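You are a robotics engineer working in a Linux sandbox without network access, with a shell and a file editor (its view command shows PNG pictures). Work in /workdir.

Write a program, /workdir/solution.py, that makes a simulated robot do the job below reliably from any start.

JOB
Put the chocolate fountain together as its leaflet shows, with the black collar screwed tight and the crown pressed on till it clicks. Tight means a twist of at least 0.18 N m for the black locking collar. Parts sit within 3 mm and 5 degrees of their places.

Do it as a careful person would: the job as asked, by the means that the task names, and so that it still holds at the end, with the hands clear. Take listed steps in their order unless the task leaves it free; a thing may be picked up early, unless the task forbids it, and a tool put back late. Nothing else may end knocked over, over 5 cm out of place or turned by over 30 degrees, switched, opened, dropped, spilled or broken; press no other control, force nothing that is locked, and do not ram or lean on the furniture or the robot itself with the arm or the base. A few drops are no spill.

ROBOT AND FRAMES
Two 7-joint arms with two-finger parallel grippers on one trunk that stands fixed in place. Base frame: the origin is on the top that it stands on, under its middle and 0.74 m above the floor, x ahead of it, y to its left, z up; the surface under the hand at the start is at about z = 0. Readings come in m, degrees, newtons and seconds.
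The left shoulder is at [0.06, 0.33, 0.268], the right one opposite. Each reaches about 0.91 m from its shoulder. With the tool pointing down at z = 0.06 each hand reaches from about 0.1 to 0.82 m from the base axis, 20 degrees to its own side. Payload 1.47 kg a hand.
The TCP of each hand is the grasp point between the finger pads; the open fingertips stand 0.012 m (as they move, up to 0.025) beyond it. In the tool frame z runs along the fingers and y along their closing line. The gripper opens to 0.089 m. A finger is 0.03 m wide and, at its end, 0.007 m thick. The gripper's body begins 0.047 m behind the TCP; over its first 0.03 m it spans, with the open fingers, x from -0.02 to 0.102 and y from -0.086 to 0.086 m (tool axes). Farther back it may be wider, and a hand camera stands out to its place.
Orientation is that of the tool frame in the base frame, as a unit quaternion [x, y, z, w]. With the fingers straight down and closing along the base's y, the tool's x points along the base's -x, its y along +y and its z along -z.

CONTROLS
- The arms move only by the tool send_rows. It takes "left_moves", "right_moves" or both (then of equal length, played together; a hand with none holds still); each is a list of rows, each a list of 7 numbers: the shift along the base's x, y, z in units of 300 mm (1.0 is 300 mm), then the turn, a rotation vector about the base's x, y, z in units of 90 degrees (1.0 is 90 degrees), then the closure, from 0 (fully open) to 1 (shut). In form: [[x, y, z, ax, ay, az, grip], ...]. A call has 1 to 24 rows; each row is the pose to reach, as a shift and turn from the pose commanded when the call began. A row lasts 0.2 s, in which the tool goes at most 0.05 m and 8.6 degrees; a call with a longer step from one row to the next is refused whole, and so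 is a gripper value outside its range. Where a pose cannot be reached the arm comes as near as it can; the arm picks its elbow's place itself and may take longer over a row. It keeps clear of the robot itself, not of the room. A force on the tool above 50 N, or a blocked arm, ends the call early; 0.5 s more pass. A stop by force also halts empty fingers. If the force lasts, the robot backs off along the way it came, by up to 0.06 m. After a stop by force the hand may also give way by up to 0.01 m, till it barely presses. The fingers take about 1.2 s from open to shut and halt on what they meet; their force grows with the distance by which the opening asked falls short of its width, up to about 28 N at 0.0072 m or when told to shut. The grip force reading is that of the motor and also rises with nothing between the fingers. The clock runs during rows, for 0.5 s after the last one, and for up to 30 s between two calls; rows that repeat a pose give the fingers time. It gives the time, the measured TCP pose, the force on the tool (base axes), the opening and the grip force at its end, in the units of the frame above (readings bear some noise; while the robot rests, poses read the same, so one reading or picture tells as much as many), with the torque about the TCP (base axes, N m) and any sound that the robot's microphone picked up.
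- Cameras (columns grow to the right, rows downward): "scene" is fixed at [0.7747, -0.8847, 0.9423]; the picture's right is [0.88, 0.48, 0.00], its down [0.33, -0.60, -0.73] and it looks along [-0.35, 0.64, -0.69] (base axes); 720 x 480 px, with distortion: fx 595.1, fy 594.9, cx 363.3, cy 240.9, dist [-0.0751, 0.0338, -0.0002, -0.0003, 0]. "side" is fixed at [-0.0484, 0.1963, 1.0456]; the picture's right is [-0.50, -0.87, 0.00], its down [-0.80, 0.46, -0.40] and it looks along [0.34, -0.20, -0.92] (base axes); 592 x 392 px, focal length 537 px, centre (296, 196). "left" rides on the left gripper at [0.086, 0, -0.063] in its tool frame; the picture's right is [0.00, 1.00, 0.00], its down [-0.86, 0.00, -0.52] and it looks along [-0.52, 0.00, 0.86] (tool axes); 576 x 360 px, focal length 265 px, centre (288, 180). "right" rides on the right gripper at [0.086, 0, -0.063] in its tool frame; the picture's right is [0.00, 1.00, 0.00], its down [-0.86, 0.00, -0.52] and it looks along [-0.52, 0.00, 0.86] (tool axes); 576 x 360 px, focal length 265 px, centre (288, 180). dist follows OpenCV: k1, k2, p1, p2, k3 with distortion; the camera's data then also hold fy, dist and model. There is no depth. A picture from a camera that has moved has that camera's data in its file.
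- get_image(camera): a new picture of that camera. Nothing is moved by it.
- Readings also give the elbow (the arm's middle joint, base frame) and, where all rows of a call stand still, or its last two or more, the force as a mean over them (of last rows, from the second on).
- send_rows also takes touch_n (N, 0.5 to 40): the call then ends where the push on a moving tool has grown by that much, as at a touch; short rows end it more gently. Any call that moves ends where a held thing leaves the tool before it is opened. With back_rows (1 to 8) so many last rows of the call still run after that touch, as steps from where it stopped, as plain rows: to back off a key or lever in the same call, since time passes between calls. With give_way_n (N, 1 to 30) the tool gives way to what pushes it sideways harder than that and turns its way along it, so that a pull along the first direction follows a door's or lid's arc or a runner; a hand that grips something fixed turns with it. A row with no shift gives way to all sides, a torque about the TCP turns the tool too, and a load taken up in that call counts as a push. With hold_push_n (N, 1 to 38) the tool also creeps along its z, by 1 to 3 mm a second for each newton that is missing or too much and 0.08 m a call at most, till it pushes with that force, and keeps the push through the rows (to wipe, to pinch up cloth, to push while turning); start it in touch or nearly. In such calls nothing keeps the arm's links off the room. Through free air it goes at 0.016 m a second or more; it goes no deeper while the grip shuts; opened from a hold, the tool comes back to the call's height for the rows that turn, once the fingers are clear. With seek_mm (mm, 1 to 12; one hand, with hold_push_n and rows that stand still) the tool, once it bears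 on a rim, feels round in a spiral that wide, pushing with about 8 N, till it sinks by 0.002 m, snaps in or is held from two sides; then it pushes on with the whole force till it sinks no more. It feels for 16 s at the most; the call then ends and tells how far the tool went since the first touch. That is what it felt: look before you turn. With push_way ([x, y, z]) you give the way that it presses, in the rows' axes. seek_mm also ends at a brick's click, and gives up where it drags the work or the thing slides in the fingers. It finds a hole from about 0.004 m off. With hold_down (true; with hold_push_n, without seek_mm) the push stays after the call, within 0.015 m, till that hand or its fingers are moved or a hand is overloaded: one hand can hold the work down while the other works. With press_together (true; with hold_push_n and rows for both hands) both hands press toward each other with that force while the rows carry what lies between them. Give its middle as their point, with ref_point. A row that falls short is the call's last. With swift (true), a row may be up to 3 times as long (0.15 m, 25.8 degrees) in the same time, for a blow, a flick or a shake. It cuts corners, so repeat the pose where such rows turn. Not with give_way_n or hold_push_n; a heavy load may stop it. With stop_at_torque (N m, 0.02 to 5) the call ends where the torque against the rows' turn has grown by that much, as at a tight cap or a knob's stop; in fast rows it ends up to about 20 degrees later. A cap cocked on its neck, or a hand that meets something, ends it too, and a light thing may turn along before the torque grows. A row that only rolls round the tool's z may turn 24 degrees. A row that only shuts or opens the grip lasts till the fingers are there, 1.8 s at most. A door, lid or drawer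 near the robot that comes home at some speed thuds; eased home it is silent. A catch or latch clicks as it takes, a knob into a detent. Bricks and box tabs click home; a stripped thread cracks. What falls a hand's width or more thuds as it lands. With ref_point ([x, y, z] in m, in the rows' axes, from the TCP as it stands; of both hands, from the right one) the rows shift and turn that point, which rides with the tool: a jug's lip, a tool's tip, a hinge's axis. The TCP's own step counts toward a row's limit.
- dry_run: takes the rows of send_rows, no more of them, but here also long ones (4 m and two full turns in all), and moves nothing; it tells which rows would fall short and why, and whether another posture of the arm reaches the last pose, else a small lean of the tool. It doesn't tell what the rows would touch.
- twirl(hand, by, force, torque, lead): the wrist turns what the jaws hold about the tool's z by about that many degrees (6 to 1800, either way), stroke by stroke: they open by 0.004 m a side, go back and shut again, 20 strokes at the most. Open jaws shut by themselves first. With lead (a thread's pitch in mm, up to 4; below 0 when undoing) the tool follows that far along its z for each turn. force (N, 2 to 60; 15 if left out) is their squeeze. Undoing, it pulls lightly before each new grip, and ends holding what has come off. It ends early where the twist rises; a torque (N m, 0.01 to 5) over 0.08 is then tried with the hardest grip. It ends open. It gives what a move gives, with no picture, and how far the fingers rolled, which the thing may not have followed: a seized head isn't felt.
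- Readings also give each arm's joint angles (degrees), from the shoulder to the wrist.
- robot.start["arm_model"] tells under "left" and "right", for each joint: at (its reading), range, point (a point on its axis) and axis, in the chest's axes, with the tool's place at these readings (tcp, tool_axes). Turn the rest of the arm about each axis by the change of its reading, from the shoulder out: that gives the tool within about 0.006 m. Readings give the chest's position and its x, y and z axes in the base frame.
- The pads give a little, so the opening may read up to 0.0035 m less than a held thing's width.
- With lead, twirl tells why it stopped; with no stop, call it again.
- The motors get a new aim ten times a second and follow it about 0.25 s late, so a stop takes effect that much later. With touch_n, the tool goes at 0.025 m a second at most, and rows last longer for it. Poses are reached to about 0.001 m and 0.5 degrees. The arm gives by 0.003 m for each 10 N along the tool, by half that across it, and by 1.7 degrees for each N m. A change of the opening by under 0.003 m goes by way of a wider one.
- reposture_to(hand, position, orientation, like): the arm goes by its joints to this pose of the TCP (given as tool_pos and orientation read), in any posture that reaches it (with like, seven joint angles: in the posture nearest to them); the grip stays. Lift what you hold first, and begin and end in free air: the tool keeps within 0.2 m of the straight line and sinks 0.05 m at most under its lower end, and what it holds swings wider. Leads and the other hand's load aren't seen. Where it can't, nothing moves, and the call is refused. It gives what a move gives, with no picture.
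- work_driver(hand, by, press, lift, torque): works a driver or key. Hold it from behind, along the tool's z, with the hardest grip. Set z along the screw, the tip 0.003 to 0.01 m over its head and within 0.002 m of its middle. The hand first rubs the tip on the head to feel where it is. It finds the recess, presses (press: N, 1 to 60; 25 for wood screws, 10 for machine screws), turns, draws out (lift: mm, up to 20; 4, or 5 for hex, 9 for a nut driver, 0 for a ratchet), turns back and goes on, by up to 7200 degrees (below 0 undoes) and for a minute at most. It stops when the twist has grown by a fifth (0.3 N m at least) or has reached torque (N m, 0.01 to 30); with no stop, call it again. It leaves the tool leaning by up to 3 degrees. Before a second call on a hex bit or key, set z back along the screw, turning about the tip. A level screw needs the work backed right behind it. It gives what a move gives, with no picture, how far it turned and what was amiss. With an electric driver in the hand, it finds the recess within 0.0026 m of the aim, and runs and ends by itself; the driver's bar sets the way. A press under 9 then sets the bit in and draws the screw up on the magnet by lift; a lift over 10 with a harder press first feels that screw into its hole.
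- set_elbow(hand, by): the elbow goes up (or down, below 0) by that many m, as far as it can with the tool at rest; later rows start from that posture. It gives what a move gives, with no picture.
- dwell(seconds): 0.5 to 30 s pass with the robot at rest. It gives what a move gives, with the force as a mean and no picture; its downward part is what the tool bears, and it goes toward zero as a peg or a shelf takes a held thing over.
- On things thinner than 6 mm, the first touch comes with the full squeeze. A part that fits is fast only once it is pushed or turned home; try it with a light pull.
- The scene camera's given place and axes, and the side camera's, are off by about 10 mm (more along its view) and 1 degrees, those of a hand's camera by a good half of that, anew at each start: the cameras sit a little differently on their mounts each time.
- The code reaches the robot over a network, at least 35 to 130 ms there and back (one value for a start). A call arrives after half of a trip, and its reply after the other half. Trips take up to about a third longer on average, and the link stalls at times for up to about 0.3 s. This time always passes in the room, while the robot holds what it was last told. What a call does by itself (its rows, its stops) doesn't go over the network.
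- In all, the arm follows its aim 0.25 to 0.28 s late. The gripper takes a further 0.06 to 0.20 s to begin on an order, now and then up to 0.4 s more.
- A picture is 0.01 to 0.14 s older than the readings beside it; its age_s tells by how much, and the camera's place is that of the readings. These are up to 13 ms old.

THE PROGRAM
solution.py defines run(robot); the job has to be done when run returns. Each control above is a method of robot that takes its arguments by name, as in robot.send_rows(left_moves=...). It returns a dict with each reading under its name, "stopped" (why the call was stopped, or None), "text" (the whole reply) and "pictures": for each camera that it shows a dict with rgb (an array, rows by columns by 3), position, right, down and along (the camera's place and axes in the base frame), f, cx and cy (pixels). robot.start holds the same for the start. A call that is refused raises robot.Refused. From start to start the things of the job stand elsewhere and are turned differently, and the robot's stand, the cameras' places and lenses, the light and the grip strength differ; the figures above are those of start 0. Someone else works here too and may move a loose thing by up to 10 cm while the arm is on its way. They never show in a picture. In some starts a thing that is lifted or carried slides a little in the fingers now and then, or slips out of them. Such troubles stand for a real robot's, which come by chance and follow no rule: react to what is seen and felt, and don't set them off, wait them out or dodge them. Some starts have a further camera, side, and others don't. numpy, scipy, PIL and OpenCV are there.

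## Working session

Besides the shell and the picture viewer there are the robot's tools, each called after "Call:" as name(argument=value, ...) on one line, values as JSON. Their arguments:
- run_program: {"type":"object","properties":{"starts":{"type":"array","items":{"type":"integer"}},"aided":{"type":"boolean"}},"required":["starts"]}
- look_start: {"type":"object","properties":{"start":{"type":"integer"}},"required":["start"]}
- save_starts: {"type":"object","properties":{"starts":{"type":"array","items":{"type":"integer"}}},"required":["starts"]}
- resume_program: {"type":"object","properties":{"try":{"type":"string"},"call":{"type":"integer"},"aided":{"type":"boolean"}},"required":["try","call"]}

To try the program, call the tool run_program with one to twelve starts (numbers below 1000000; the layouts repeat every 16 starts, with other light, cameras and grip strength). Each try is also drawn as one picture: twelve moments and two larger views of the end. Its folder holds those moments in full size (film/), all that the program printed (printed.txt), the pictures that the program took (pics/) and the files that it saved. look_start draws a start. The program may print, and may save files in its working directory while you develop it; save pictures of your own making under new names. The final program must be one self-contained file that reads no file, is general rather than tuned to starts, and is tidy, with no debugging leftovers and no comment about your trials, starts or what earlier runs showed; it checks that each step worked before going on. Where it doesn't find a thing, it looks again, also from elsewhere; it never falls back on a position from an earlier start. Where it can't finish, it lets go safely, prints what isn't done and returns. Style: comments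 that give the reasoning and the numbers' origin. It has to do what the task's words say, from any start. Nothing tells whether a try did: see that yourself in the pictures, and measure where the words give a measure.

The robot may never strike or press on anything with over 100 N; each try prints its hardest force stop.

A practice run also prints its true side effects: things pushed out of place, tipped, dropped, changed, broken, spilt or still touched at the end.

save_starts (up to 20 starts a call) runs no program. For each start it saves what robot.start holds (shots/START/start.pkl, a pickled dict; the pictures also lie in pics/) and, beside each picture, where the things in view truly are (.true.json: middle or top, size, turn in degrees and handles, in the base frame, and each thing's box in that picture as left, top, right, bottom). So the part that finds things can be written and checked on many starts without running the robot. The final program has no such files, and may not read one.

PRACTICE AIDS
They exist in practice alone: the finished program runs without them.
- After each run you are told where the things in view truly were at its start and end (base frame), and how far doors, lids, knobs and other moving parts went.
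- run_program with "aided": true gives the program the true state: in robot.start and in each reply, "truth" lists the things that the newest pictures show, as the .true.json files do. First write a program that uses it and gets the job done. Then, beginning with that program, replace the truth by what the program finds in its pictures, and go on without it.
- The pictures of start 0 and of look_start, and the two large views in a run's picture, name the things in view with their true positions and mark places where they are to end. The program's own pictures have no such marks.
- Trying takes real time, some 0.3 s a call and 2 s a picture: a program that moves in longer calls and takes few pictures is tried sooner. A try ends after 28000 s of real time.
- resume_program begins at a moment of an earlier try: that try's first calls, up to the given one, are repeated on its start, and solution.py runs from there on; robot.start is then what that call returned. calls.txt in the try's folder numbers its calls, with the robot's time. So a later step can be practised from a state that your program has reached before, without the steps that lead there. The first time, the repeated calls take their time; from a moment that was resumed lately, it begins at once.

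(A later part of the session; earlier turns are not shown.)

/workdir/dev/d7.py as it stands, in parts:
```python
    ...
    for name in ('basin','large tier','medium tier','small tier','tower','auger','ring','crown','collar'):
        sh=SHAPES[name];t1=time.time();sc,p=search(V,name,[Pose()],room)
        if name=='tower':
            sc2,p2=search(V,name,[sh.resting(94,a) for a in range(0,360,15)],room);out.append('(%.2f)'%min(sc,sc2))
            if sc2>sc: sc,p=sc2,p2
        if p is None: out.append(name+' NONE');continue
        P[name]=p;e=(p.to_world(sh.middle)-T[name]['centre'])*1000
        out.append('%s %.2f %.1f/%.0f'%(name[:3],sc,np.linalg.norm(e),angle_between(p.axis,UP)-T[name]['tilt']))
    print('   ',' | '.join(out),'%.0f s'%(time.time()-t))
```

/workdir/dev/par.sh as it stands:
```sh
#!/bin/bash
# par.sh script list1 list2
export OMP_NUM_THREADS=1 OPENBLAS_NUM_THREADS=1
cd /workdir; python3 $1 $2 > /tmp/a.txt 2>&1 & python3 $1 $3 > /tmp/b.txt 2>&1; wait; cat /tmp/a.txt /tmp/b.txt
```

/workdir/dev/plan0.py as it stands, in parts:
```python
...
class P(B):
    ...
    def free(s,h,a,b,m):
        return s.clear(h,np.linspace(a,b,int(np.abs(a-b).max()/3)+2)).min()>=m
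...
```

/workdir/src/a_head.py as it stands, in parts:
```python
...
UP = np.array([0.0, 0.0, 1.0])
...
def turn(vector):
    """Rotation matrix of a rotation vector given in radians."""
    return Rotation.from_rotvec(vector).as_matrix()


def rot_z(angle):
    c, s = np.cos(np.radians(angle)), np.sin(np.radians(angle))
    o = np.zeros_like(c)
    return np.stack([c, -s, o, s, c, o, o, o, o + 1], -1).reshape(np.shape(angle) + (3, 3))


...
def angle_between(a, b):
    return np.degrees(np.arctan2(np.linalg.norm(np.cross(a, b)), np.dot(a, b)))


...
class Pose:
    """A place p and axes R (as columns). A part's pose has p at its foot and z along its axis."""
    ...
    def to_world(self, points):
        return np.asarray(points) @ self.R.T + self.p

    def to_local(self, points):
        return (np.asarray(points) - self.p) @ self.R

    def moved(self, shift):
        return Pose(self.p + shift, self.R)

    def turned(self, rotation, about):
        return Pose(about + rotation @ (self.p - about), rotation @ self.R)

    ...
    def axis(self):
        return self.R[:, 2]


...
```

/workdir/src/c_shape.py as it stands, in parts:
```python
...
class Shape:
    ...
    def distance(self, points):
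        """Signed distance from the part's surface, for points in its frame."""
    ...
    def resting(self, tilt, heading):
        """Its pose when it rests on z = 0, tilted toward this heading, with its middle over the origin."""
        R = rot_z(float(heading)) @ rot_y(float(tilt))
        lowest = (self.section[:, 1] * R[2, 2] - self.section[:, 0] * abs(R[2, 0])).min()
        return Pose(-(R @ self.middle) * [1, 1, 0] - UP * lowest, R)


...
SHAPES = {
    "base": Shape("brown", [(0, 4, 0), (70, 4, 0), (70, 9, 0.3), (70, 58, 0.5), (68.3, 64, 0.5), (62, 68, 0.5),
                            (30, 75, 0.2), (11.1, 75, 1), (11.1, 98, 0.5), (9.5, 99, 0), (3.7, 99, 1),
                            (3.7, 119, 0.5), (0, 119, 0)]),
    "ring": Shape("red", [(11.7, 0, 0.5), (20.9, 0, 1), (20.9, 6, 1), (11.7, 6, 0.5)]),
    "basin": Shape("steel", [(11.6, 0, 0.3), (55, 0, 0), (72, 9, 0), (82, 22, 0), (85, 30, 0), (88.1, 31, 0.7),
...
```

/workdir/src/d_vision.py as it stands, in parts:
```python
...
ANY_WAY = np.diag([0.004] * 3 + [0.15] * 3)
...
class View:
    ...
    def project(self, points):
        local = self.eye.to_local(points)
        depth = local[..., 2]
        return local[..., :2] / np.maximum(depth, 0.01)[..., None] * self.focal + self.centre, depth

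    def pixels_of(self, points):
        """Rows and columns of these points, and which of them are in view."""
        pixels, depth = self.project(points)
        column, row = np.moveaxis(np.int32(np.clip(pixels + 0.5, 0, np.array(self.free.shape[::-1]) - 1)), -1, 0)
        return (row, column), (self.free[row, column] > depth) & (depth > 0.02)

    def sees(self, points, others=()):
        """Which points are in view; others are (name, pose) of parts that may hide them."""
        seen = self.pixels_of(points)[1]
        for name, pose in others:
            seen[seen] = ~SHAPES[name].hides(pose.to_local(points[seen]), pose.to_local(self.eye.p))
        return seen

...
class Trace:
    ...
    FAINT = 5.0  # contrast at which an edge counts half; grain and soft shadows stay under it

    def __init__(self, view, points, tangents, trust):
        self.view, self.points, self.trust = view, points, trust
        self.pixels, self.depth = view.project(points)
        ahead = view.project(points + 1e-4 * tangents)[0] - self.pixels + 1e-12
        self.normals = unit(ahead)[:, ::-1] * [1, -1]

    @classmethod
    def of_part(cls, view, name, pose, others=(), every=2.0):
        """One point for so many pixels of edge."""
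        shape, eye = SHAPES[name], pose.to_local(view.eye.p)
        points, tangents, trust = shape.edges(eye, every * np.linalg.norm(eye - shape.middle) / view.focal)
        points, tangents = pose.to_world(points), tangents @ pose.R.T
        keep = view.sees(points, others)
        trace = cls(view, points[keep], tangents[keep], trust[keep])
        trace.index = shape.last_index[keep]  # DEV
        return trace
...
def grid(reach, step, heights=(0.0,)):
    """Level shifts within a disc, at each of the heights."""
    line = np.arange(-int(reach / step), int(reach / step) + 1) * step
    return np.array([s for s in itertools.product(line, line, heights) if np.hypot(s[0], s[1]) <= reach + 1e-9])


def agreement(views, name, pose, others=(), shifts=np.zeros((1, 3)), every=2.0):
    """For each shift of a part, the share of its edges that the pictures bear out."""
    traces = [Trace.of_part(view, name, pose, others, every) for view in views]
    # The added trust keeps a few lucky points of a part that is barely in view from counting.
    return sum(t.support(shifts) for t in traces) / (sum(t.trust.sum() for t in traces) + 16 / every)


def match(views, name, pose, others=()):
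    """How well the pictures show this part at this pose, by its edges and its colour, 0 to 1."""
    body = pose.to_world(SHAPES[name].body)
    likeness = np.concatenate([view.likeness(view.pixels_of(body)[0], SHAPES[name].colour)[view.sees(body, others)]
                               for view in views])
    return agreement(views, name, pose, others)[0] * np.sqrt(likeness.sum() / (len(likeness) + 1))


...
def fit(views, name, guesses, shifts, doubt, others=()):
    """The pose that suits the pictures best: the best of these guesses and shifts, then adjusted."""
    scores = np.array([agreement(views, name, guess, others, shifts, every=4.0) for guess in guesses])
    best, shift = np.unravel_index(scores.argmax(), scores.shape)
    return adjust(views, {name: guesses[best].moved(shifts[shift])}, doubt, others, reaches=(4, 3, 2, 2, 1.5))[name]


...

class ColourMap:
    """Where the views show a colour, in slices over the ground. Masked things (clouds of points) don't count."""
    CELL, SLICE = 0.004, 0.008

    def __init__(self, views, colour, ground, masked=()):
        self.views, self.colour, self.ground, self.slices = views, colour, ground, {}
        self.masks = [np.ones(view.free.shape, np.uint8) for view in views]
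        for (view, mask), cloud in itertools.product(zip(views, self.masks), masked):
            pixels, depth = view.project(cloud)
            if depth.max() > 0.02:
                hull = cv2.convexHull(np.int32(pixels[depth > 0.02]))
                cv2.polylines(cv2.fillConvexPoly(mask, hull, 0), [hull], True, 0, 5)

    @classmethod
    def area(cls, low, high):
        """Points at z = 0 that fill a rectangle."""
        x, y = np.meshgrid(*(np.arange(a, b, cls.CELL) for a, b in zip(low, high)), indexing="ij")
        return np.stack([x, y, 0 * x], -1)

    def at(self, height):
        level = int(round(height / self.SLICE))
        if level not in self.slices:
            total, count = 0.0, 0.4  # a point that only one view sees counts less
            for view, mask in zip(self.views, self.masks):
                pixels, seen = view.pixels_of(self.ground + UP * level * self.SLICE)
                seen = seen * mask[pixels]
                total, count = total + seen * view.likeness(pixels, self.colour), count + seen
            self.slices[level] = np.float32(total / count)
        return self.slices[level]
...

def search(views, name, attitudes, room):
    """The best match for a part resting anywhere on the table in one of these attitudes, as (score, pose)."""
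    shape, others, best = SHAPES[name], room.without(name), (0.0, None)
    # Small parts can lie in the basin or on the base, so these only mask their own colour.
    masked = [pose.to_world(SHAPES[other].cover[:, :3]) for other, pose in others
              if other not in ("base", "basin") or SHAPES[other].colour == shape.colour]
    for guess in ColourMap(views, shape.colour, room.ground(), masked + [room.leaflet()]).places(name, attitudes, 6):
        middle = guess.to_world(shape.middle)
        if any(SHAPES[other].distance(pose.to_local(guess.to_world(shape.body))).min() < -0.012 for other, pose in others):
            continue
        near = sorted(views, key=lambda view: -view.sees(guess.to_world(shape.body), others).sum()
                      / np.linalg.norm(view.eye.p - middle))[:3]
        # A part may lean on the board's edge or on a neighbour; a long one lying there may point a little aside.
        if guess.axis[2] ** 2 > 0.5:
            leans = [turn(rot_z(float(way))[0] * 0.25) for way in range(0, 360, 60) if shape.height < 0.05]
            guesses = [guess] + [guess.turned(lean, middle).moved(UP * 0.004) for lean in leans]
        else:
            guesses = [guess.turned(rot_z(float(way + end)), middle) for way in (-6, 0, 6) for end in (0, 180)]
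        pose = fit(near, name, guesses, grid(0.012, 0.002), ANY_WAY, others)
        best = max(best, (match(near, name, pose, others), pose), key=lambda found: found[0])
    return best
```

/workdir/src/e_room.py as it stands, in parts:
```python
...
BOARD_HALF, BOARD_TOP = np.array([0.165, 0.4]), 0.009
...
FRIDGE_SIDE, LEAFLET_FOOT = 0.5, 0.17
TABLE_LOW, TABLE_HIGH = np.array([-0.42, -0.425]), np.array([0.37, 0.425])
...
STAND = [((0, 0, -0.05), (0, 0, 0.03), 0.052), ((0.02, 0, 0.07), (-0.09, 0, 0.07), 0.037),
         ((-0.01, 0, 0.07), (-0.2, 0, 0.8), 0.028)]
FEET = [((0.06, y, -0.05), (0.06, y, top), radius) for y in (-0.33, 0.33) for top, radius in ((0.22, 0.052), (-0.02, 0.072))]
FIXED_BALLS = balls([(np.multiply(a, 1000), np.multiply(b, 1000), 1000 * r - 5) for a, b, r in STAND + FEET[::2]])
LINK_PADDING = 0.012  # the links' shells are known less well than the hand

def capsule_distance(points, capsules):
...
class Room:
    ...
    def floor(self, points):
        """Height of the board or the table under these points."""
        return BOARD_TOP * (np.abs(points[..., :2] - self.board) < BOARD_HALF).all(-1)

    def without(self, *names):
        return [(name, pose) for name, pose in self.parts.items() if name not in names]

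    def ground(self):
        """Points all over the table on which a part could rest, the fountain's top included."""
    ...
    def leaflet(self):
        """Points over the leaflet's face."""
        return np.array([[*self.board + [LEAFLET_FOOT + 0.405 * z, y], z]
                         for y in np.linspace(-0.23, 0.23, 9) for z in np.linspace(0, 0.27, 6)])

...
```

```bash
cd /workdir && python3 - <<'E'
import re
s=open('src/d_vision.py').read()
old=s[s.index('class ColourMap:'):s.index('    @classmethod\n    def area')]
new='''class ColourMap:
    """Where the views show a colour, in slices over the ground (a grid of points).

    Pixels that look past the ground, at the robot's feet or at the masked clouds of points don't count.
    """
    CELL, SLICE = 0.004, 0.008

    def __init__(self, views, colour, ground, masked=()):
        self.views, self.colour, self.ground, self.slices = views, colour, ground, {}
        self.masks = []
        for view in views:
            spots = view.table_spots()
            mask = np.uint8(((spots > ground[3, 3, :2]) & (spots < ground[-4, -4, :2])).all(-1))
            for cloud in list(masked) + FLANGES:
                pixels, depth = view.project(cloud)
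                if depth.max() > 0.02:
                    hull = cv2.convexHull(np.int32(pixels[depth > 0.02]))
                    cv2.polylines(cv2.fillConvexPoly(mask, hull, 0), [hull], True, 0, 5)
            self.masks.append(mask)

'''
s=s.replace(old,new)
s=s.replace('''    def pixels_of(self, points):''','''    def table_spots(self):
        """For each pixel, x and y of the spot where it looks at z = 0."""
        row, column = np.indices(self.free.shape, np.float32)
        rays = np.dstack([column - self.centre[0], row - self.centre[1], 0 * row + self.focal]) @ self.eye.R.T
        return self.eye.p[:2] + rays[..., :2] * self.eye.p[2] / np.maximum(-rays[..., 2:], 1e-3)

    def pixels_of(self, points):''')
s=s.replace('''    """How well the pictures show this part at this pose, by its edges and its colour, 0 to 1."""
    body = pose.to_world(SHAPES[name].body)
''','''    """How well the pictures show this part at this pose, by its edges and its colour, 0 to 1."""
    if name == "tower":  # its flanks mirror the table, so its colour tells little
        return 0.9 * agreement(views, name, pose, others)[0]
    body = pose.to_world(SHAPES[name].body)
''')
old=s[s.index('def search('):]
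new='''def best_views(views, name, pose, others, count):
    """The views that show the most of this part from the nearest."""
    body = pose.to_world(SHAPES[name].body[::3])
    return sorted(views, key=lambda view: -view.sees(body, others).sum() / np.linalg.norm(view.eye.p - body[10]))[:count]


def edge_places(views, name, ground, count):
    """The upright poses all over the ground that the pictures' edges bear out best, tile by tile."""
    found, shifts = [], grid(0.057, 0.002)
    shifts = shifts[np.abs(shifts).max(1) <= 0.04]
    for place in ground[10::20, 10::20].reshape(-1, 3):
        pose = Pose(place * [1, 1, 0] + UP * BOARD_TOP / 2)
        near = best_views(views, name, pose, (), 2)
        for height in (-BOARD_TOP / 2, BOARD_TOP / 2):
            scores = agreement(near, name, pose, (), shifts + UP * height, every=8.0)
            found.append((scores.max(), pose.moved(shifts[scores.argmax()] + UP * height)))
    return [pose for _, pose in sorted(found, key=lambda item: -item[0])[:count]]


def search(views, name, attitudes, room):
    """The best match for a part resting anywhere on the table in one of these attitudes, as (score, pose)."""
    shape, others, best = SHAPES[name], room.without(name), (0.0, None)
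    # Small parts can lie in the basin or on the base, so these only mask their own colour.
    masked = [pose.to_world(SHAPES[other].cover[:, :3]) for other, pose in others
              if other not in ("base", "basin") or SHAPES[other].colour == shape.colour]
    places = list(ColourMap(views, shape.colour, room.ground(), masked + [room.leaflet()]).places(name, attitudes, 6))
    if name == "tower":
        places += edge_places(views, name, room.ground(), 3)
    for guess in places:
        middle = guess.to_world(shape.middle)
        if any(SHAPES[other].distance(pose.to_local(guess.to_world(shape.body))).min() < -0.012 for other, pose in others):
            continue
        near = best_views(views, name, guess, others, 3)
        # A part may lean on the board's edge or on a neighbour; a long one lying there may point a little aside.
        if guess.axis[2] ** 2 > 0.5:
            leans = [turn(rot_z(float(way))[0] * 0.25) for way in range(0, 360, 60) if shape.height < 0.05]
            guesses = [guess] + [guess.turned(lean, middle).moved(UP * 0.004) for lean in leans]
        else:
            guesses = [guess.turned(rot_z(float(way + end)), middle) for way in (-8, -4, 0, 4, 8) for end in (0, 180)]
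        pose = fit(near, name, guesses, grid(0.012 + shape.height / 15, 0.002), ANY_WAY, others)
        print('      ',name,np.round(guess.to_world(shape.middle)*1000),np.round(guess.axis,2),np.round(pose.to_world(shape.middle)*1000),'%.2f'%match(near, name, pose, others)) if name=='tower' and os.environ.get('V') else 0  # DEV
        best = max(best, (match(near, name, pose, others), pose), key=lambda found: found[0])
    return best
'''
s=s.replace(old,new)
open('src/d_vision.py','w').write(s)
s=open('src/e_room.py').read()
s=s.replace('''LINK_PADDING''','''FLANGES = [rot_z(np.arange(0.0, 360, 20)) @ [radius, 0, 0.005] + [x, y, 0]
           for x, y, radius in ((0.06, -0.33, 0.068), (0.06, 0.33, 0.068), (0, 0, 0.05))]
LINK_PADDING''',1)
open('src/e_room.py','w').write(s)
s=open('dev/d7.py').read()
s=s.replace('''sc,p=search(V,name,[Pose()],room)
        if name=='tower':
            sc2,p2=search(V,name,[sh.resting(94,a) for a in range(0,360,15)],room);out.append('(%.2f)'%min(sc,sc2))
            if sc2>sc: sc,p=sc2,p2
''','''sc,p=search(V,name,[Pose()] if name!='tower' else [sh.resting(94,a) for a in range(0,360,15)],room)
''').replace("angle_between(p.axis,UP)-T[name]['tilt']))","angle_between(p.axis,UP)-T[name]['tilt'])+' %.0fs'%(time.time()-t1)*(name=='tower'))")
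open('dev/d7.py','w').write(s)
E
V=1 dev/par.sh dev/d7.py "0 1 2 3 4 5" "6 7 8 9 10 11"
```

```text
       tower [  72. -125.   21.] [-1.    0.   -0.07] [  73. -118.   19.] 0.62
       tower [ 100. -121.   21.] [ 0.96  0.26 -0.07] [  74. -119.   18.] 0.57
       tower [  48. -113.   21.] [-1.    0.   -0.07] [  69. -118.   17.] 0.58
       tower [ 128. -121.   21.] [ 0.96 -0.26 -0.07] [ 131. -115.   21.] 0.37
       tower [  84. -101.   21.] [-0.86  0.5  -0.07] [ 79. -97.  21.] 0.36
       tower [  28. -129.   21.] [-1.    0.   -0.07] [  48. -132.   24.] 0.34
       tower [-6. 27. 75.] [0. 0. 1.] [-5. 27. 74.] 0.39
       tower [104. 327.  75.] [0. 0. 1.] [ 99. 333.  75.] 0.39
       tower [ 6. 29. 84.] [0. 0. 1.] [ 2. 29. 84.] 0.35
    0 | bas 0.74 2.5/0 | lar 0.70 2.4/1 | med 0.73 1.9/0 | sma 0.67 0.6/1 | tow 0.62 2.8/-0 15s | aug 0.43 1.3/0 | rin 0.83 2.3/1 | cro 0.68 2.2/2 | col 0.49 2.3/-1 36 s
       tower [ 40. -69.  21.] [-1.    0.   -0.07] [ 25. -71.  19.] 0.56
       tower [ 12. -69.  21.] [-1.    0.   -0.07] [ 25. -71.  19.] 0.56
       tower [ 80. -77.  21.] [ 0.96 -0.26 -0.07] [ 85. -71.  22.] 0.42
       tower [104. -69.  21.] [ 1.    0.   -0.07] [ 84. -66.  22.] 0.42
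       tower [ 56. -89.  21.] [-0.71 -0.71 -0.07] [ 37. -87.  21.] 0.30
       tower [ 28. -93.  21.] [-0.86 -0.5  -0.07] [ 37. -97.  21.] 0.35
       tower [ 14. 495.  84.] [0. 0. 1.] [ 16. 494.  82.] 0.52
       tower [ 12. 497.  75.] [0. 0. 1.] [ 12. 499.  75.] 0.53
       tower [ 46. 305.  75.] [0. 0. 1.] [ 42. 308.  73.] 0.47
    1 | bas 0.84 1.9/0 | lar 0.71 1.5/1 | med 0.71 1.5/0 | sma 0.64 5.5/2 | tow 0.56 2.1/-0 13s | aug 0.48 2.5/0 | rin 0.77 1.2/6 | cro 0.58 1.6/0 | col 0.69 4.9/2 31 s
       tower [60. 75. 21.] [ 1.    0.   -0.07] [84. 73. 22.] 0.31
       tower [-8. 71. 21.] [-1.    0.   -0.07] [ 5. 54. 20.] 0.31
       tower [36. 67. 21.] [ 1.    0.   -0.07] [51. 72. 22.] 0.29
       tower [88. 71. 21.] [ 1.    0.   -0.07] [83. 51. 22.] 0.33
       tower [  8. -73.  21.] [ 0.96 -0.26 -0.07] [ -8. -61.  22.] 0.23
       tower [-12.  99.  21.] [-0.86  0.5  -0.07] [ 4. 89. 23.] 0.25
       tower [-32.   5.  75.] [0. 0. 1.] [-23.  11.  75.] 0.36
       tower [-32. -11.  84.] [0. 0. 1.] [-51.  -7.  85.] 0.40
       tower [122.  11.  75.] [0. 0. 1.] [123.  11.  74.] 0.60
    2 | bas 0.74 2.2/0 | lar 0.73 1.5/0 | med 0.72 3.0/2 | sma 0.73 1.7/1 | tow 0.60 1.0/0 14s | aug 0.56 0.9/0 | rin 0.82 2.4/2 | cro 0.62 3.5/2 | col 0.61 3.4/1 35 s
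       tower [108.  67.  21.] [ 0.86 -0.5  -0.07] [127.  54.  23.] 0.27
       tower [ 52. 103.  21.] [-0.86  0.5  -0.07] [70. 91. 20.] 0.26
       tower [76. 87. 21.] [-0.86  0.5  -0.07] [78. 79. 19.] 0.25
       tower [136.  71.  21.] [ 0.96 -0.26 -0.07] [132.  65.  21.] 0.26
       tower [108.  95.  21.] [ 1.    0.   -0.07] [91. 80. 20.] 0.29
       tower [128.  47.  21.] [ 0.71 -0.71 -0.07] [122.  29.  22.] 0.24
       tower [ 50. 431.  84.] [0. 0. 1.] [ 70. 418.  84.] 0.43
       tower [ 54. 431.  75.] [0. 0. 1.] [ 71. 419.  76.] 0.43
       tower [ 90. 341.  75.] [0. 0. 1.] [100. 334.  75.] 0.42
    3 | bas 0.83 1.6/0 | lar 0.76 2.4/1 | med 0.75 1.9/1 | sma 0.70 2.8/3 | tow 0.43 454.4/6 14s | aug 0.57 0.9/0 | rin 0.83 1.8/2 | cro 0.59 3.7/-2 | col 0.60 3.1/0 32 s
       tower [  80. -205.   21.] [-1.    0.   -0.07] [  72. -205.   19.] 0.54
       tower [ 112. -205.   21.] [ 1.    0.   -0.07] [ 132. -201.   20.] 0.38
       tower [  56. -213.   21.] [-0.96 -0.26 -0.07] [  72. -204.   20.] 0.51
       tower [ 136. -197.   21.] [ 0.96  0.26 -0.07] [ 132. -199.   20.] 0.40
       tower [  96. -225.   21.] [-0.71 -0.71 -0.07] [  83. -229.   21.] 0.36
       tower [  28. -217.   21.] [-0.96 -0.26 -0.07] [  40. -199.   20.] 0.37
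       tower [-44. -21.  84.] [0. 0. 1.] [-51. -10.  84.] 0.37
       tower [ 46. 435.  75.] [0. 0. 1.] [ 32. 448.  77.] 0.50
       tower [ 44. 435.  84.] [0. 0. 1.] [ 42. 437.  84.] 0.47
    4 | bas 0.80 2.0/0 | lar 0.70 2.8/0 | med 0.69 2.1/1 | sma 0.69 1.4/1 | tow 0.54 2.8/-0 13s | aug 0.49 1.4/0 | rin 0.82 1.6/1 | cro 0.50 2.0/3 | col 0.62 3.5/1 29 s
       tower [ 108. -213.   21.] [-1.    0.   -0.07] [  88. -206.   20.] 0.56
       tower [  84. -205.   21.] [-0.96  0.26 -0.07] [  89. -201.   21.] 0.51
       tower [ 152. -213.   21.] [ 1.    0.   -0.07] [ 132. -205.   22.] 0.40
       tower [ 112. -185.   21.] [-0.71  0.71 -0.07] [  97. -184.   22.] 0.34
       tower [ 132. -229.   21.] [ 0.71 -0.71 -0.07] [ 149. -229.   22.] 0.35
       tower [ 176. -205.   21.] [ 0.96  0.26 -0.07] [ 178. -215.   22.] 0.27
       tower [104. 327.  75.] [0. 0. 1.] [100. 332.  75.] 0.42
       tower [622. 453.  75.] [0. 0. 1.] [620. 449.  71.] 0.50
       tower [116. 317.  84.] [0. 0. 1.] [101. 331.  85.] 0.39
    5 | bas 0.84 1.7/0 | lar 0.73 1.9/0 | med 0.76 1.8/1 | sma 0.74 1.7/2 | tow 0.56 2.8/0 15s | aug 0.51 0.8/0 | rin 0.83 1.7/2 | cro 0.65 2.2/2 | col 0.57 2.3/1 34 s
       tower [ 112. -121.   21.] [-0.96  0.26 -0.07] [ 105. -119.   20.] 0.56
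       tower [  88. -113.   21.] [-0.96  0.26 -0.07] [ 105. -119.   20.] 0.56
       tower [ 136. -129.   21.] [ 0.96 -0.26 -0.07] [ 134. -125.   21.] 0.39
       tower [ 164. -133.   21.] [ 0.96 -0.26 -0.07] [ 168. -133.   22.] 0.40
       tower [  96. -141.   21.] [-0.96 -0.26 -0.07] [ 106. -122.   22.] 0.40
       tower [ 120. -149.   21.] [-0.71 -0.71 -0.07] [ 126. -160.   21.] 0.29
       tower [  34. -301.   75.] [0. 0. 1.] [  47. -290.   75.] 0.40
       tower [  32. -303.   84.] [0. 0. 1.] [  48. -289.   83.] 0.40
       tower [  98. -333.   75.] [0. 0. 1.] [ 100. -327.   76.] 0.35
    6 | bas 0.76 2.0/0 | lar 0.69 1.3/2 | med 0.69 1.9/2 | sma 0.73 3.8/-0 | tow 0.56 2.4/-1 14s | aug 0.51 1.6/0 | rin 0.77 2.7/2 | cro 0.58 3.4/2 | col 0.55 1.4/1 34 s
       tower [  80. -173.   21.] [-1.    0.   -0.07] [  62. -172.   19.] 0.47
       tower [  52. -177.   21.] [-1.    0.   -0.07] [  62. -173.   19.] 0.47
       tower [ 108. -177.   21.] [ 1.    0.   -0.07] [ 130. -172.   21.] 0.39
       tower [ 132. -169.   21.] [ 0.96  0.26 -0.07] [ 130. -175.   21.] 0.39
       tower [ 152. -153.   21.] [ 0.86  0.5  -0.07] [ 137. -155.   21.] 0.29
       tower [ 140. -193.   21.] [ 0.86 -0.5  -0.07] [ 131. -174.   24.] 0.32
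       tower [ 80. 405.  84.] [0. 0. 1.] [ 64. 419.  79.] 0.53
       tower [-4. 27. 75.] [0. 0. 1.] [ 0. 29. 76.] 0.44
       tower [ 68. 417.  75.] [0. 0. 1.] [ 80. 408.  77.] 0.38
    7 | bas 0.82 1.9/0 | lar 0.67 2.1/1 | med 0.58 4.4/1 | sma 0.65 5.4/4 | tow 0.53 593.8/-86 15s | aug 0.48 2.4/0 | rin 0.82 1.5/2 | cro 0.62 1.8/1 | col 0.53 1.1/1 34 s
       tower [  84. -173.   21.] [-1.    0.   -0.07] [  70. -163.   20.] 0.58
       tower [  64. -157.   21.] [-0.96  0.26 -0.07] [  70. -163.   20.] 0.58
       tower [ 116. -173.   21.] [ 0.96 -0.26 -0.07] [  98. -161.   21.] 0.40
       tower [  92. -149.   21.] [-0.86  0.5  -0.07] [  75. -148.   22.] 0.44
       tower [ 144. -169.   21.] [ 1.    0.   -0.07] [ 133. -169.   21.] 0.40
       tower [  40. -165.   21.] [-1.    0.   -0.07] [  62. -161.   20.] 0.40
       tower [  40. -293.   75.] [0. 0. 1.] [  42. -293.   75.] 0.44
       tower [  34. -301.   84.] [0. 0. 1.] [  44. -291.   83.] 0.42
       tower [ 36. 297.  75.] [0. 0. 1.] [ 44. 292.  75.] 0.43
    8 | bas 0.80 1.9/0 | lar 0.74 1.2/1 | med 0.69 1.3/1 | sma 0.73 1.9/1 | tow 0.58 2.0/0 13s | aug 0.45 2.3/0 | rin 0.80 1.3/4 | cro 0.56 3.6/-4 | col 0.56 2.0/1 31 s
       tower [ 124. -129.   21.] [-1.    0.   -0.07] [ 108. -118.   21.] 0.56
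       tower [ 100. -121.   21.] [-1.    0.   -0.07] [ 108. -118.   21.] 0.56
       tower [ 152. -129.   21.] [ 1.    0.   -0.07] [ 142. -117.   21.] 0.41
       tower [ 180. -125.   21.] [ 0.96  0.26 -0.07] [ 193. -117.   21.] 0.35
       tower [ 116. -101.   21.] [-0.86  0.5  -0.07] [ 110. -109.   23.] 0.39
       tower [ 132. -153.   21.] [-0.71 -0.71 -0.07] [ 126. -141.   20.] 0.31
       tower [702. 281.  75.] [0. 0. 1.] [695. 295.  75.] 0.17
       tower [688. 273.  84.] [0. 0. 1.] [691. 281.  84.] 0.19
       tower [ 82. 401.  84.] [0. 0. 1.] [ 88. 395.  85.] 0.46
    9 | bas 0.73 2.1/0 | lar 0.74 2.4/0 | med 0.72 1.6/1 | sma 0.58 6.7/-8 | tow 0.56 1.7/-1 15s | aug 0.55 2.1/0 | rin 0.84 2.1/2 | cro 0.57 2.5/0 | col 0.55 2.4/1 31 s
       tower [ 268. -153.   30.] [-0.26 -0.96 -0.07] [ 251. -164.   30.] 0.28
       tower [ 236. -129.   30.] [-0.96 -0.26 -0.07] [ 212. -127.   35.] 0.21
       tower [104.  63.  21.] [ 0.96 -0.26 -0.07] [104.  61.  21.] 0.31
       tower [48. 71. 21.] [-1.    0.   -0.07] [43. 49. 21.] 0.26
       tower [ 72. 107.  21.] [-0.5   0.86 -0.07] [85. 91. 20.] 0.24
       tower [80. 71. 21.] [-1.    0.   -0.07] [74. 51. 22.] 0.28
       tower [ 232. -217.   84.] [0. 0. 1.] [ 232. -217.   83.] 0.64
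       tower [ 36. 447.  75.] [0. 0. 1.] [ 39. 443.  77.] 0.45
       tower [ -4. 417.  84.] [0. 0. 1.] [-26. 417.  84.] 0.00
    10 | bas 0.84 1.9/0 | lar 0.75 2.5/1 | med 0.72 2.1/1 | sma 0.52 3.8/-3 | tow 0.64 1.1/0 12s | aug 0.54 2.3/0 | rin 0.84 1.6/1 | cro 0.62 3.2/1 | col 0.58 2.1/1 26 s
       tower [ 268. -201.   30.] [-0.   -1.   -0.07] [ 266. -220.   29.] 0.24
       tower [ 240. -141.   30.] [-0.86  0.5  -0.07] [ 240. -139.   31.] 0.25
       tower [ 244. -169.   30.] [-0.96 -0.26 -0.07] [ 234. -169.   30.] 0.20
       tower [ 268. -153.   30.] [ 0.    1.   -0.07] [ 282. -136.   30.] 0.18
       tower [ 300. -193.   30.] [ 0.71 -0.71 -0.07] [ 310. -201.   29.] 0.19
       tower [ 264. -125.   30.] [-0.26  0.96 -0.07] [ 250. -114.   30.] 0.23
       tower [ 252. -379.   84.] [0. 0. 1.] [ 251. -379.   83.] 0.58
       tower [102. 337.  84.] [0. 0. 1.] [112. 326.  82.] 0.43
       tower [ 66. 403.  75.] [0. 0. 1.] [ 60. 412.  74.] 0.46
    11 | bas 0.75 1.3/0 | lar 0.74 1.5/1 | med 0.73 1.2/1 | sma 0.68 2.6/4 | tow 0.58 1.6/0 16s | aug 0.51 0.8/0 | rin 0.81 2.8/1 | cro 0.58 2.6/0 | col 0.53 3.7/3 37 s
```

```bash
cd /workdir && python3 - <<'E'
s=open('src/d_vision.py').read()
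old=s[s.index('def best_views('):s.index('def search(')]
new='''def best_views(views, name, pose, others, count, nearest=0.0):
    """The views that show the most of this part from close by, but not closer than nearest."""
    body = pose.to_world(SHAPES[name].body[::3])

    def worth(view):
        away = np.linalg.norm(view.eye.p - body.mean(0))
        return view.sees(body, others).sum() / (away + 3 * max(nearest - away, 0))
    return sorted(views, key=worth, reverse=True)[:count]


def edge_places(views, name, room, count):
    """The upright poses all over the table that the edges in the pictures bear out best, in tiles of 8 cm."""
    found, tile = [], grid(0.057, 0.002)
    tile = tile[np.abs(tile).max(1) <= 0.04]
    for middle in room.ground()[10::20, 10::20].reshape(-1, 3):
        places = (middle + tile)[room.is_open(middle + tile, SHAPES[name].radius)]
        if len(places):
            places[:, 2] = room.floor(places)
            near = best_views(views, name, Pose(middle), (), 3, nearest=0.3)
            scores = agreement(near, name, Pose(middle), (), places - middle, every=8.0)
            found.append((scores.max(), Pose(places[scores.argmax()])))
    return [pose for _, pose in sorted(found, key=lambda item: -item[0])[:count]]


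'''
s=s.replace(old,new).replace("edge_places(views, name, room.ground(), 3)","edge_places(views, name, room, 3)")
s=s.replace("""'%.2f'%match(near, name, pose, others))""","""'%.2f %.2f'%(match(near, name, pose, others),match(views, name, pose, others)))""")
s=s.replace("best = max(best, (match(near, name, pose, others), pose)","best = max(best, (match(views, name, pose, others), pose)")
open('src/d_vision.py','w').write(s)
s=open('src/e_room.py').read()
s=s.replace('''    def without(self''','''    def is_open(self, points, margin):
        """Which points lie this far inside the table's free area, before the leaflet and clear of the robot."""
        low, high = self.board + TABLE_LOW + margin, self.board + [LEAFLET_FOOT, TABLE_HIGH[1]] - margin
        return (((points[..., :2] > low) & (points[..., :2] < high)).all(-1)
                & (capsule_distance(points * [1, 1, 0], STAND + FEET) > margin - 0.005))

    def without(self''')
s=s.replace("low, high = self.board + TABLE_LOW + margin, self.board + [LEAFLET_FOOT, TABLE_HIGH[1]] - margin","low, high = self.board + TABLE_LOW + margin, self.board + [LEAFLET_FOOT + margin, TABLE_HIGH[1]] - margin")
open('src/e_room.py','w').write(s)
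E
V=1 dev/par.sh dev/d7.py "0 1 2 3 4 5" "6 7 8 9 10 11" | awk '/\|/{print;next} /0\. 0\. 1\./{print}' | cut -c1-200
```

```text
       tower [  8. 403.  75.] [0. 0. 1.] [-14. 403.  75.] 0.00 0.00
       tower [172. 405.  75.] [0. 0. 1.] [163. 409.  76.] 0.36 0.36
       tower [ 420. -289.   84.] [0. 0. 1.] [ 426. -296.   83.] 0.31 0.28
    0 | bas 0.66 2.5/0 | lar 0.69 2.4/1 | med 0.70 1.9/0 | sma 0.71 0.6/1 | tow 0.61 2.8/-0 10s | aug 0.48 1.3/0 | rin 0.81 2.5/1 | cro 0.66 2.2/2 | col 0.53 2.3/-1 33 s
       tower [-64. 229.  75.] [0. 0. 1.] [-62. 230.  75.] 0.40 0.40
       tower [-30. 309.  75.] [0. 0. 1.] [-47. 317.  76.] 0.36 0.36
       tower [ 146. -171.   75.] [0. 0. 1.] [ 156. -167.   75.] 0.37 0.35
    1 | bas 0.80 1.9/0 | lar 0.70 1.5/1 | med 0.69 1.5/0 | sma 0.63 5.5/2 | tow 0.56 2.1/-0 10s | aug 0.50 2.5/0 | rin 0.78 1.5/3 | cro 0.61 1.6/0 | col 0.69 4.9/2 28 s
       tower [122.  11.  75.] [0. 0. 1.] [123.  11.  74.] 0.60 0.60
       tower [-32. 399.  75.] [0. 0. 1.] [-54. 399.  75.] 0.00 0.12
       tower [210. 139.  84.] [0. 0. 1.] [211. 133.  84.] 0.33 0.31
    2 | bas 0.74 2.3/0 | lar 0.72 1.5/0 | med 0.69 3.0/2 | sma 0.68 1.7/1 | tow 0.60 1.0/0 10s | aug 0.55 0.9/0 | rin 0.80 2.4/2 | cro 0.60 3.5/2 | col 0.61 3.4/1 30 s
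       tower [-16. 379.  75.] [0. 0. 1.] [-38. 379.  75.] 0.00 0.19
       tower [212. -15.  75.] [0. 0. 1.] [212. -15.  76.] 0.49 0.47
       tower [ 186. -181.   75.] [0. 0. 1.] [ 186. -182.   75.] 0.39 0.30
    3 | bas 0.82 1.6/0 | lar 0.74 2.4/1 | med 0.74 1.9/1 | sma 0.71 3.6/2 | tow 0.47 8.3/0 11s | aug 0.55 0.9/0 | rin 0.81 1.8/2 | cro 0.58 3.7/-2 | col 0.59 3.1/0 33 s
       tower [150. 157.  75.] [0. 0. 1.] [135. 154.  76.] 0.39 0.38
       tower [180. 317.  75.] [0. 0. 1.] [185. 312.  77.] 0.36 0.34
       tower [188. 401.  75.] [0. 0. 1.] [188. 409.  76.] 0.30 0.29
    4 | bas 0.77 2.0/0 | lar 0.69 2.8/0 | med 0.68 2.1/1 | sma 0.71 1.4/1 | tow 0.55 2.8/-0 11s | aug 0.50 1.4/0 | rin 0.81 1.6/1 | cro 0.52 2.0/3 | col 0.62 3.5/1 32 s
       tower [166. 131.  75.] [0. 0. 1.] [165. 131.  74.] 0.39 0.37
       tower [ 184. -215.   75.] [0. 0. 1.] [ 186. -216.   76.] 0.38 0.33
       tower [164. 139.  75.] [0. 0. 1.] [165. 133.  74.] 0.36 0.35
    5 | bas 0.81 1.7/0 | lar 0.74 1.9/0 | med 0.72 1.8/1 | sma 0.69 2.7/1 | tow 0.57 2.8/0 9s | aug 0.53 0.8/0 | rin 0.82 1.5/2 | cro 0.64 2.2/2 | col 0.57 2.3/1 29 s
       tower [ 194. -177.   75.] [0. 0. 1.] [ 185. -179.   73.] 0.42 0.37
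       tower [ 196. -171.   75.] [0. 0. 1.] [ 186. -177.   75.] 0.39 0.38
       tower [ 426. -259.   84.] [0. 0. 1.] [ 429. -262.   83.] 0.36 0.34
    6 | bas 0.71 2.0/0 | lar 0.68 1.3/2 | med 0.67 1.9/2 | sma 0.67 3.8/-0 | tow 0.57 2.4/-1 10s | aug 0.52 1.2/0 | rin 0.79 2.7/2 | cro 0.58 3.4/2 | col 0.54 1.4/1 31 s
       tower [-16. 379.  75.] [0. 0. 1.] [-38. 379.  75.] 0.00 0.17
       tower [ 422. -289.   84.] [0. 0. 1.] [ 422. -288.   84.] 0.34 0.31
       tower [ 448. -169.   84.] [0. 0. 1.] [ 440. -171.   83.] 0.32 0.28
    7 | bas 0.76 1.9/0 | lar 0.67 2.1/1 | med 0.57 4.4/1 | sma 0.61 5.4/4 | tow 0.52 3.2/-0 10s | aug 0.44 2.4/0 | rin 0.76 1.5/1 | cro 0.60 1.8/1 | col 0.52 1.1/1 29 s
       tower [ 232. -293.   84.] [0. 0. 1.] [ 226. -294.   87.] 0.35 0.36
       tower [ 20. 239.  75.] [0. 0. 1.] [ 36. 249.  74.] 0.36 0.36
       tower [ 120. -159.   75.] [0. 0. 1.] [ 120. -159.   75.] 0.36 0.37
    8 | bas 0.80 1.9/0 | lar 0.70 1.2/1 | med 0.67 1.3/1 | sma 0.69 1.9/1 | tow 0.58 2.0/0 10s | aug 0.45 2.3/0 | rin 0.81 1.3/4 | cro 0.58 3.6/-4 | col 0.54 2.0/1 27 s
       tower [-16. 379.  75.] [0. 0. 1.] [-38. 379.  75.] 0.00 0.22
       tower [186. -65.  75.] [0. 0. 1.] [191. -53.  74.] 0.36 0.33
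       tower [  2. 181.  75.] [0. 0. 1.] [  2. 182.  75.] 0.36 0.34
    9 | bas 0.74 2.0/0 | lar 0.73 2.4/0 | med 0.72 1.6/1 | sma 0.61 6.7/-8 | tow 0.56 1.7/-1 12s | aug 0.53 2.1/0 | rin 0.82 2.1/2 | cro 0.59 2.5/0 | col 0.57 2.4/1 30 s
       tower [ 232. -217.   84.] [0. 0. 1.] [ 232. -217.   83.] 0.64 0.61
       tower [ 12. 405.  75.] [0. 0. 1.] [-10. 405.  75.] 0.00 0.00
       tower [182. 401.  75.] [0. 0. 1.] [179. 403.  74.] 0.34 0.34
    10 | bas 0.82 1.9/0 | lar 0.74 2.5/1 | med 0.70 2.1/1 | sma 0.51 3.8/-3 | tow 0.61 1.1/0 11s | aug 0.52 2.3/0 | rin 0.81 1.6/1 | cro 0.61 3.2/1 | col 0.58 2.1/1 33 s
       tower [ 252. -379.   84.] [0. 0. 1.] [ 251. -379.   83.] 0.58 0.61
       tower [  -6. -393.   75.] [0. 0. 1.] [ -28. -393.   75.] 0.00 0.00
       tower [202. -39.  75.] [0. 0. 1.] [198. -42.  75.] 0.39 0.35
    11 | bas 0.78 1.2/0 | lar 0.72 1.5/1 | med 0.71 1.2/1 | sma 0.70 2.6/4 | tow 0.61 1.6/0 12s | aug 0.53 0.8/0 | rin 0.83 2.8/1 | cro 0.58 2.6/0 | col 0.55 3.7/3 32 s
```

```bash
cd /workdir && grep -h -i -E "sound|thud|click|left the|slip|Trouble" runs/0*/printed.txt | cut -c1-600 | head -8; echo; grep -h -i "twist" runs/0*/printed.txt | cut -c1-700 | head -4; cat dev/x5.py dev/x6.py | cut -c1-220; grep -h -A12 "tw" runs/011*/printed.txt | cut -c1-260 | head -50
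```

```text
    raise Trouble("the %s arm was stopped on its way: %s" % (self.hand, reply["stopped"]))
<run_path>.Trouble: the left arm was stopped on its way: stopped (left hand): the arm was blocked; the commanded pose is now the measured one
  REP right dt 2.6 [ -41.   25.   25.  114.   23.   82. -146.] -> [ -44.    9.   16.   84.   44.   97. -105.] got [ -47.   10.   19.   84.   44.   96. -105.] stopped (right hand): the held thing left the tool; the commanded pose is now the measured one
    raise Trouble("the %s arm was stopped on its way: %s" % (self.hand, reply["stopped"]))
<run_path>.Trouble: the right arm was stopped on its way: stopped (right hand): the held thing left the tool; the commanded pose is now the measured one
    raise Trouble("%s was refused: %s" % (control, refusal)) from None
<run_path>.Trouble: reposture_to was refused: it found no way there; nothing moved

   | fingers rolled: 369.0 | strokes: 4 | stopped: the twist at the wrist rose to the torque asked for
twirl t=181.4 right [385.04   0.83 120.38] z [-0.    0.03 -1.  ] F [-0.5 -0.1  0.5] T [-0.01 -0.01  0.  ] gap 0.0521 gf 0.1 q [ 81.   8. -37. 128.   9.  44.  80.] stop the twist at the wrist rose to the torque asked for {'fingers rolled': 369.0, 'strokes': 4}
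def run(robot):
    x=X(robot);setup0(x);R,L=x.arms['right'],x.arms['left'];P=x.room.parts
    P['ring']=Pose(AX+UP*.084);x.stack=['base','ring']
    a=R;x.pic(a)
    pick(x,a,'basin',[rim_grip(31.5,.022,f) for f in (1,-1)],.02)
    g=carry(x,a,.090,.112)
    a.move(g.moved(-UP*.004),step=.003,touch_n=4);x.show(a,'down');print('   left',(a.tool.p-g.p)*1000);x.pic(a,'basin_down');x.tr('basin','base')
    release(x,a,.090,.02,.05)
    ax=turn([0,np.radians(-17),0]);P['collar']=Pose(np.array([.195,.092,.012])-ax@UP*.0075,ax)
    locate(x,a,'collar',(60,150))
    pick(x,a,'collar',[top_grip(.018,.003)],.056)
    g=carry(x,a,.093,.133)
    a.move(g.moved(-UP*.004),step=.003,touch_n=4);x.show(a,'down');print('   left',(a.tool.p-g.p)*1000);x.pic(a,'collar_down');x.tr('collar','basin','ring','base')
    r=x.link.call('twirl',hand='right',by=720,force=15,torque=.25,lead=2);print(r['text'].split('chest axes')[1]);x.show(a,'twirl');print('   left',(a.tool.p-g.p)*1000);x.pic(a,'collar_tw');x.tr('collar','basin','base')
def txt(x): print('   |',x.link.reply['text'].split('chest axes')[1].split('\n',1)[-1].replace('\n',' | '))
def run(robot):
    x=X(robot);setup0(x);R,L=x.arms['right'],x.arms['left'];P=x.room.parts
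    P['ring']=Pose(AX+UP*.084);P['basin']=Pose(AX+UP*.09);P['collar']=Pose(AX+UP*.093);x.stack=['base','ring','basin','collar']
    a=R;x.pic(a);x.pic(L)
    r=x.link.call('twirl',hand='right',by=720,force=15,torque=.25,lead=2);txt(x);x.show(a,'twirl');x.pic(a,'collar_tw');x.tr('collar','basin','base')
    a.set_gap(0);x.show(a,'grip')
    for i in range(4):
        a.rows([(np.zeros(3),a.tool.axis*np.radians(1.0))]+[(np.zeros(3),a.tool.axis*np.radians(2.0))]*3);x.show(a,'turn');txt(x);x.pic(a);x.tr('collar','basin','base')
        if abs(a.reading('wrist_torque')[2])>.3: break
    a.set_gap(.056);a.shift(UP*.08)
    pick(x,a,'auger',[top_grip(.012,.128-.04)],.05,fit=False,lift=.03)
    ch,q=x.best(a,[[tooldown((.33,.0,.36),h)] for h in range(0,360,30)]);a.travel(q)
    hub=(a.tool*a.in_hand).p
    x.look(L,hub,.13,-35,[-90,-70,-110,-50,-30],'hub0')
    x.look(L,hub+UP*.06,.2,0,[-90,-70,-110,-50,-30],'hub1')
    x.pic(a,'auger_hand');x.tr('auger')
    L.travel(PARK['left'])
   | fingers rolled: 369.0 | strokes: 4 | stopped: the twist at the wrist rose to the torque asked for
twirl t=181.4 right [385.04   0.83 120.38] z [-0.    0.03 -1.  ] F [-0.5 -0.1  0.5] T [-0.01 -0.01  0.  ] gap 0.0521 gf 0.1 q [ 81.   8. -37. 128.   9.  44.  80.] stop the twist at the wrist rose to the torque asked for {'fingers rolled': 369.0, 'strokes': 4}
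   truth collar [0.384, 0.002, 0.1] yaw 92.0 tilt 0 [0.093, 0.108]
   truth basin [0.385, 0.003, 0.106] yaw -138.0 tilt 0 [0.09, 0.123]
   truth base [0.379, 0.003, 0.069] yaw -93.0 tilt 0 [0.009, 0.129]
grip t=183.1 right [385.08   0.88 120.26] z [-0.01  0.03 -1.  ] F [-0.6 -1.1  0.9] T [ 0.02 -0.03 -0.01] gap 0.0349 gf 27.4 q [ 81.   8. -37. 128.   9.  44.  80.] stop None {"right joints allow a turn about the tool's z of": [130.0, -260.0]}
turn t=184.4 right [385.08   0.88 120.26] z [-0.    0.03 -1.  ] F [-1.  -2.1  1.7] T [0.06 0.01 0.23] gap 0.0349 gf 28.2 q [ 81.   8. -37. 128.   9.  44.  82.] stop None {"right joints allow a turn about the tool's z of": [130.0, -260.0]}
   | : [[1.0, 0.0, 0.0], [0.0, 1.0, 0.0], [0.0, 0.0, 1.0]]
   truth collar [0.384, 0.002, 0.1] yaw 90.0 tilt 0 [0.093, 0.108]
   truth basin [0.385, 0.003, 0.106] yaw -139.0 tilt 0 [0.09, 0.123]
   truth base [0.379, 0.003, 0.069] yaw -93.0 tilt 0 [0.009, 0.129]
turn t=185.9 right [385.09   0.82 120.3 ] z [-0.01  0.03 -1.  ] F [-3.  -2.8  1.5] T [ 0.05 -0.01  0.29] gap 0.0349 gf 27.8 q [ 82.   8. -37. 128.   9.  44.  84.] stop None {"right joints allow a turn about the tool's z of": [120.0, -260.0]}
   | : [[1.0, 0.0, 0.0], [0.0, 1.0, 0.0], [0.0, 0.0, 1.0]]
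   truth collar [0.384, 0.002, 0.1] yaw 89.0 tilt 0 [0.093, 0.108]
```

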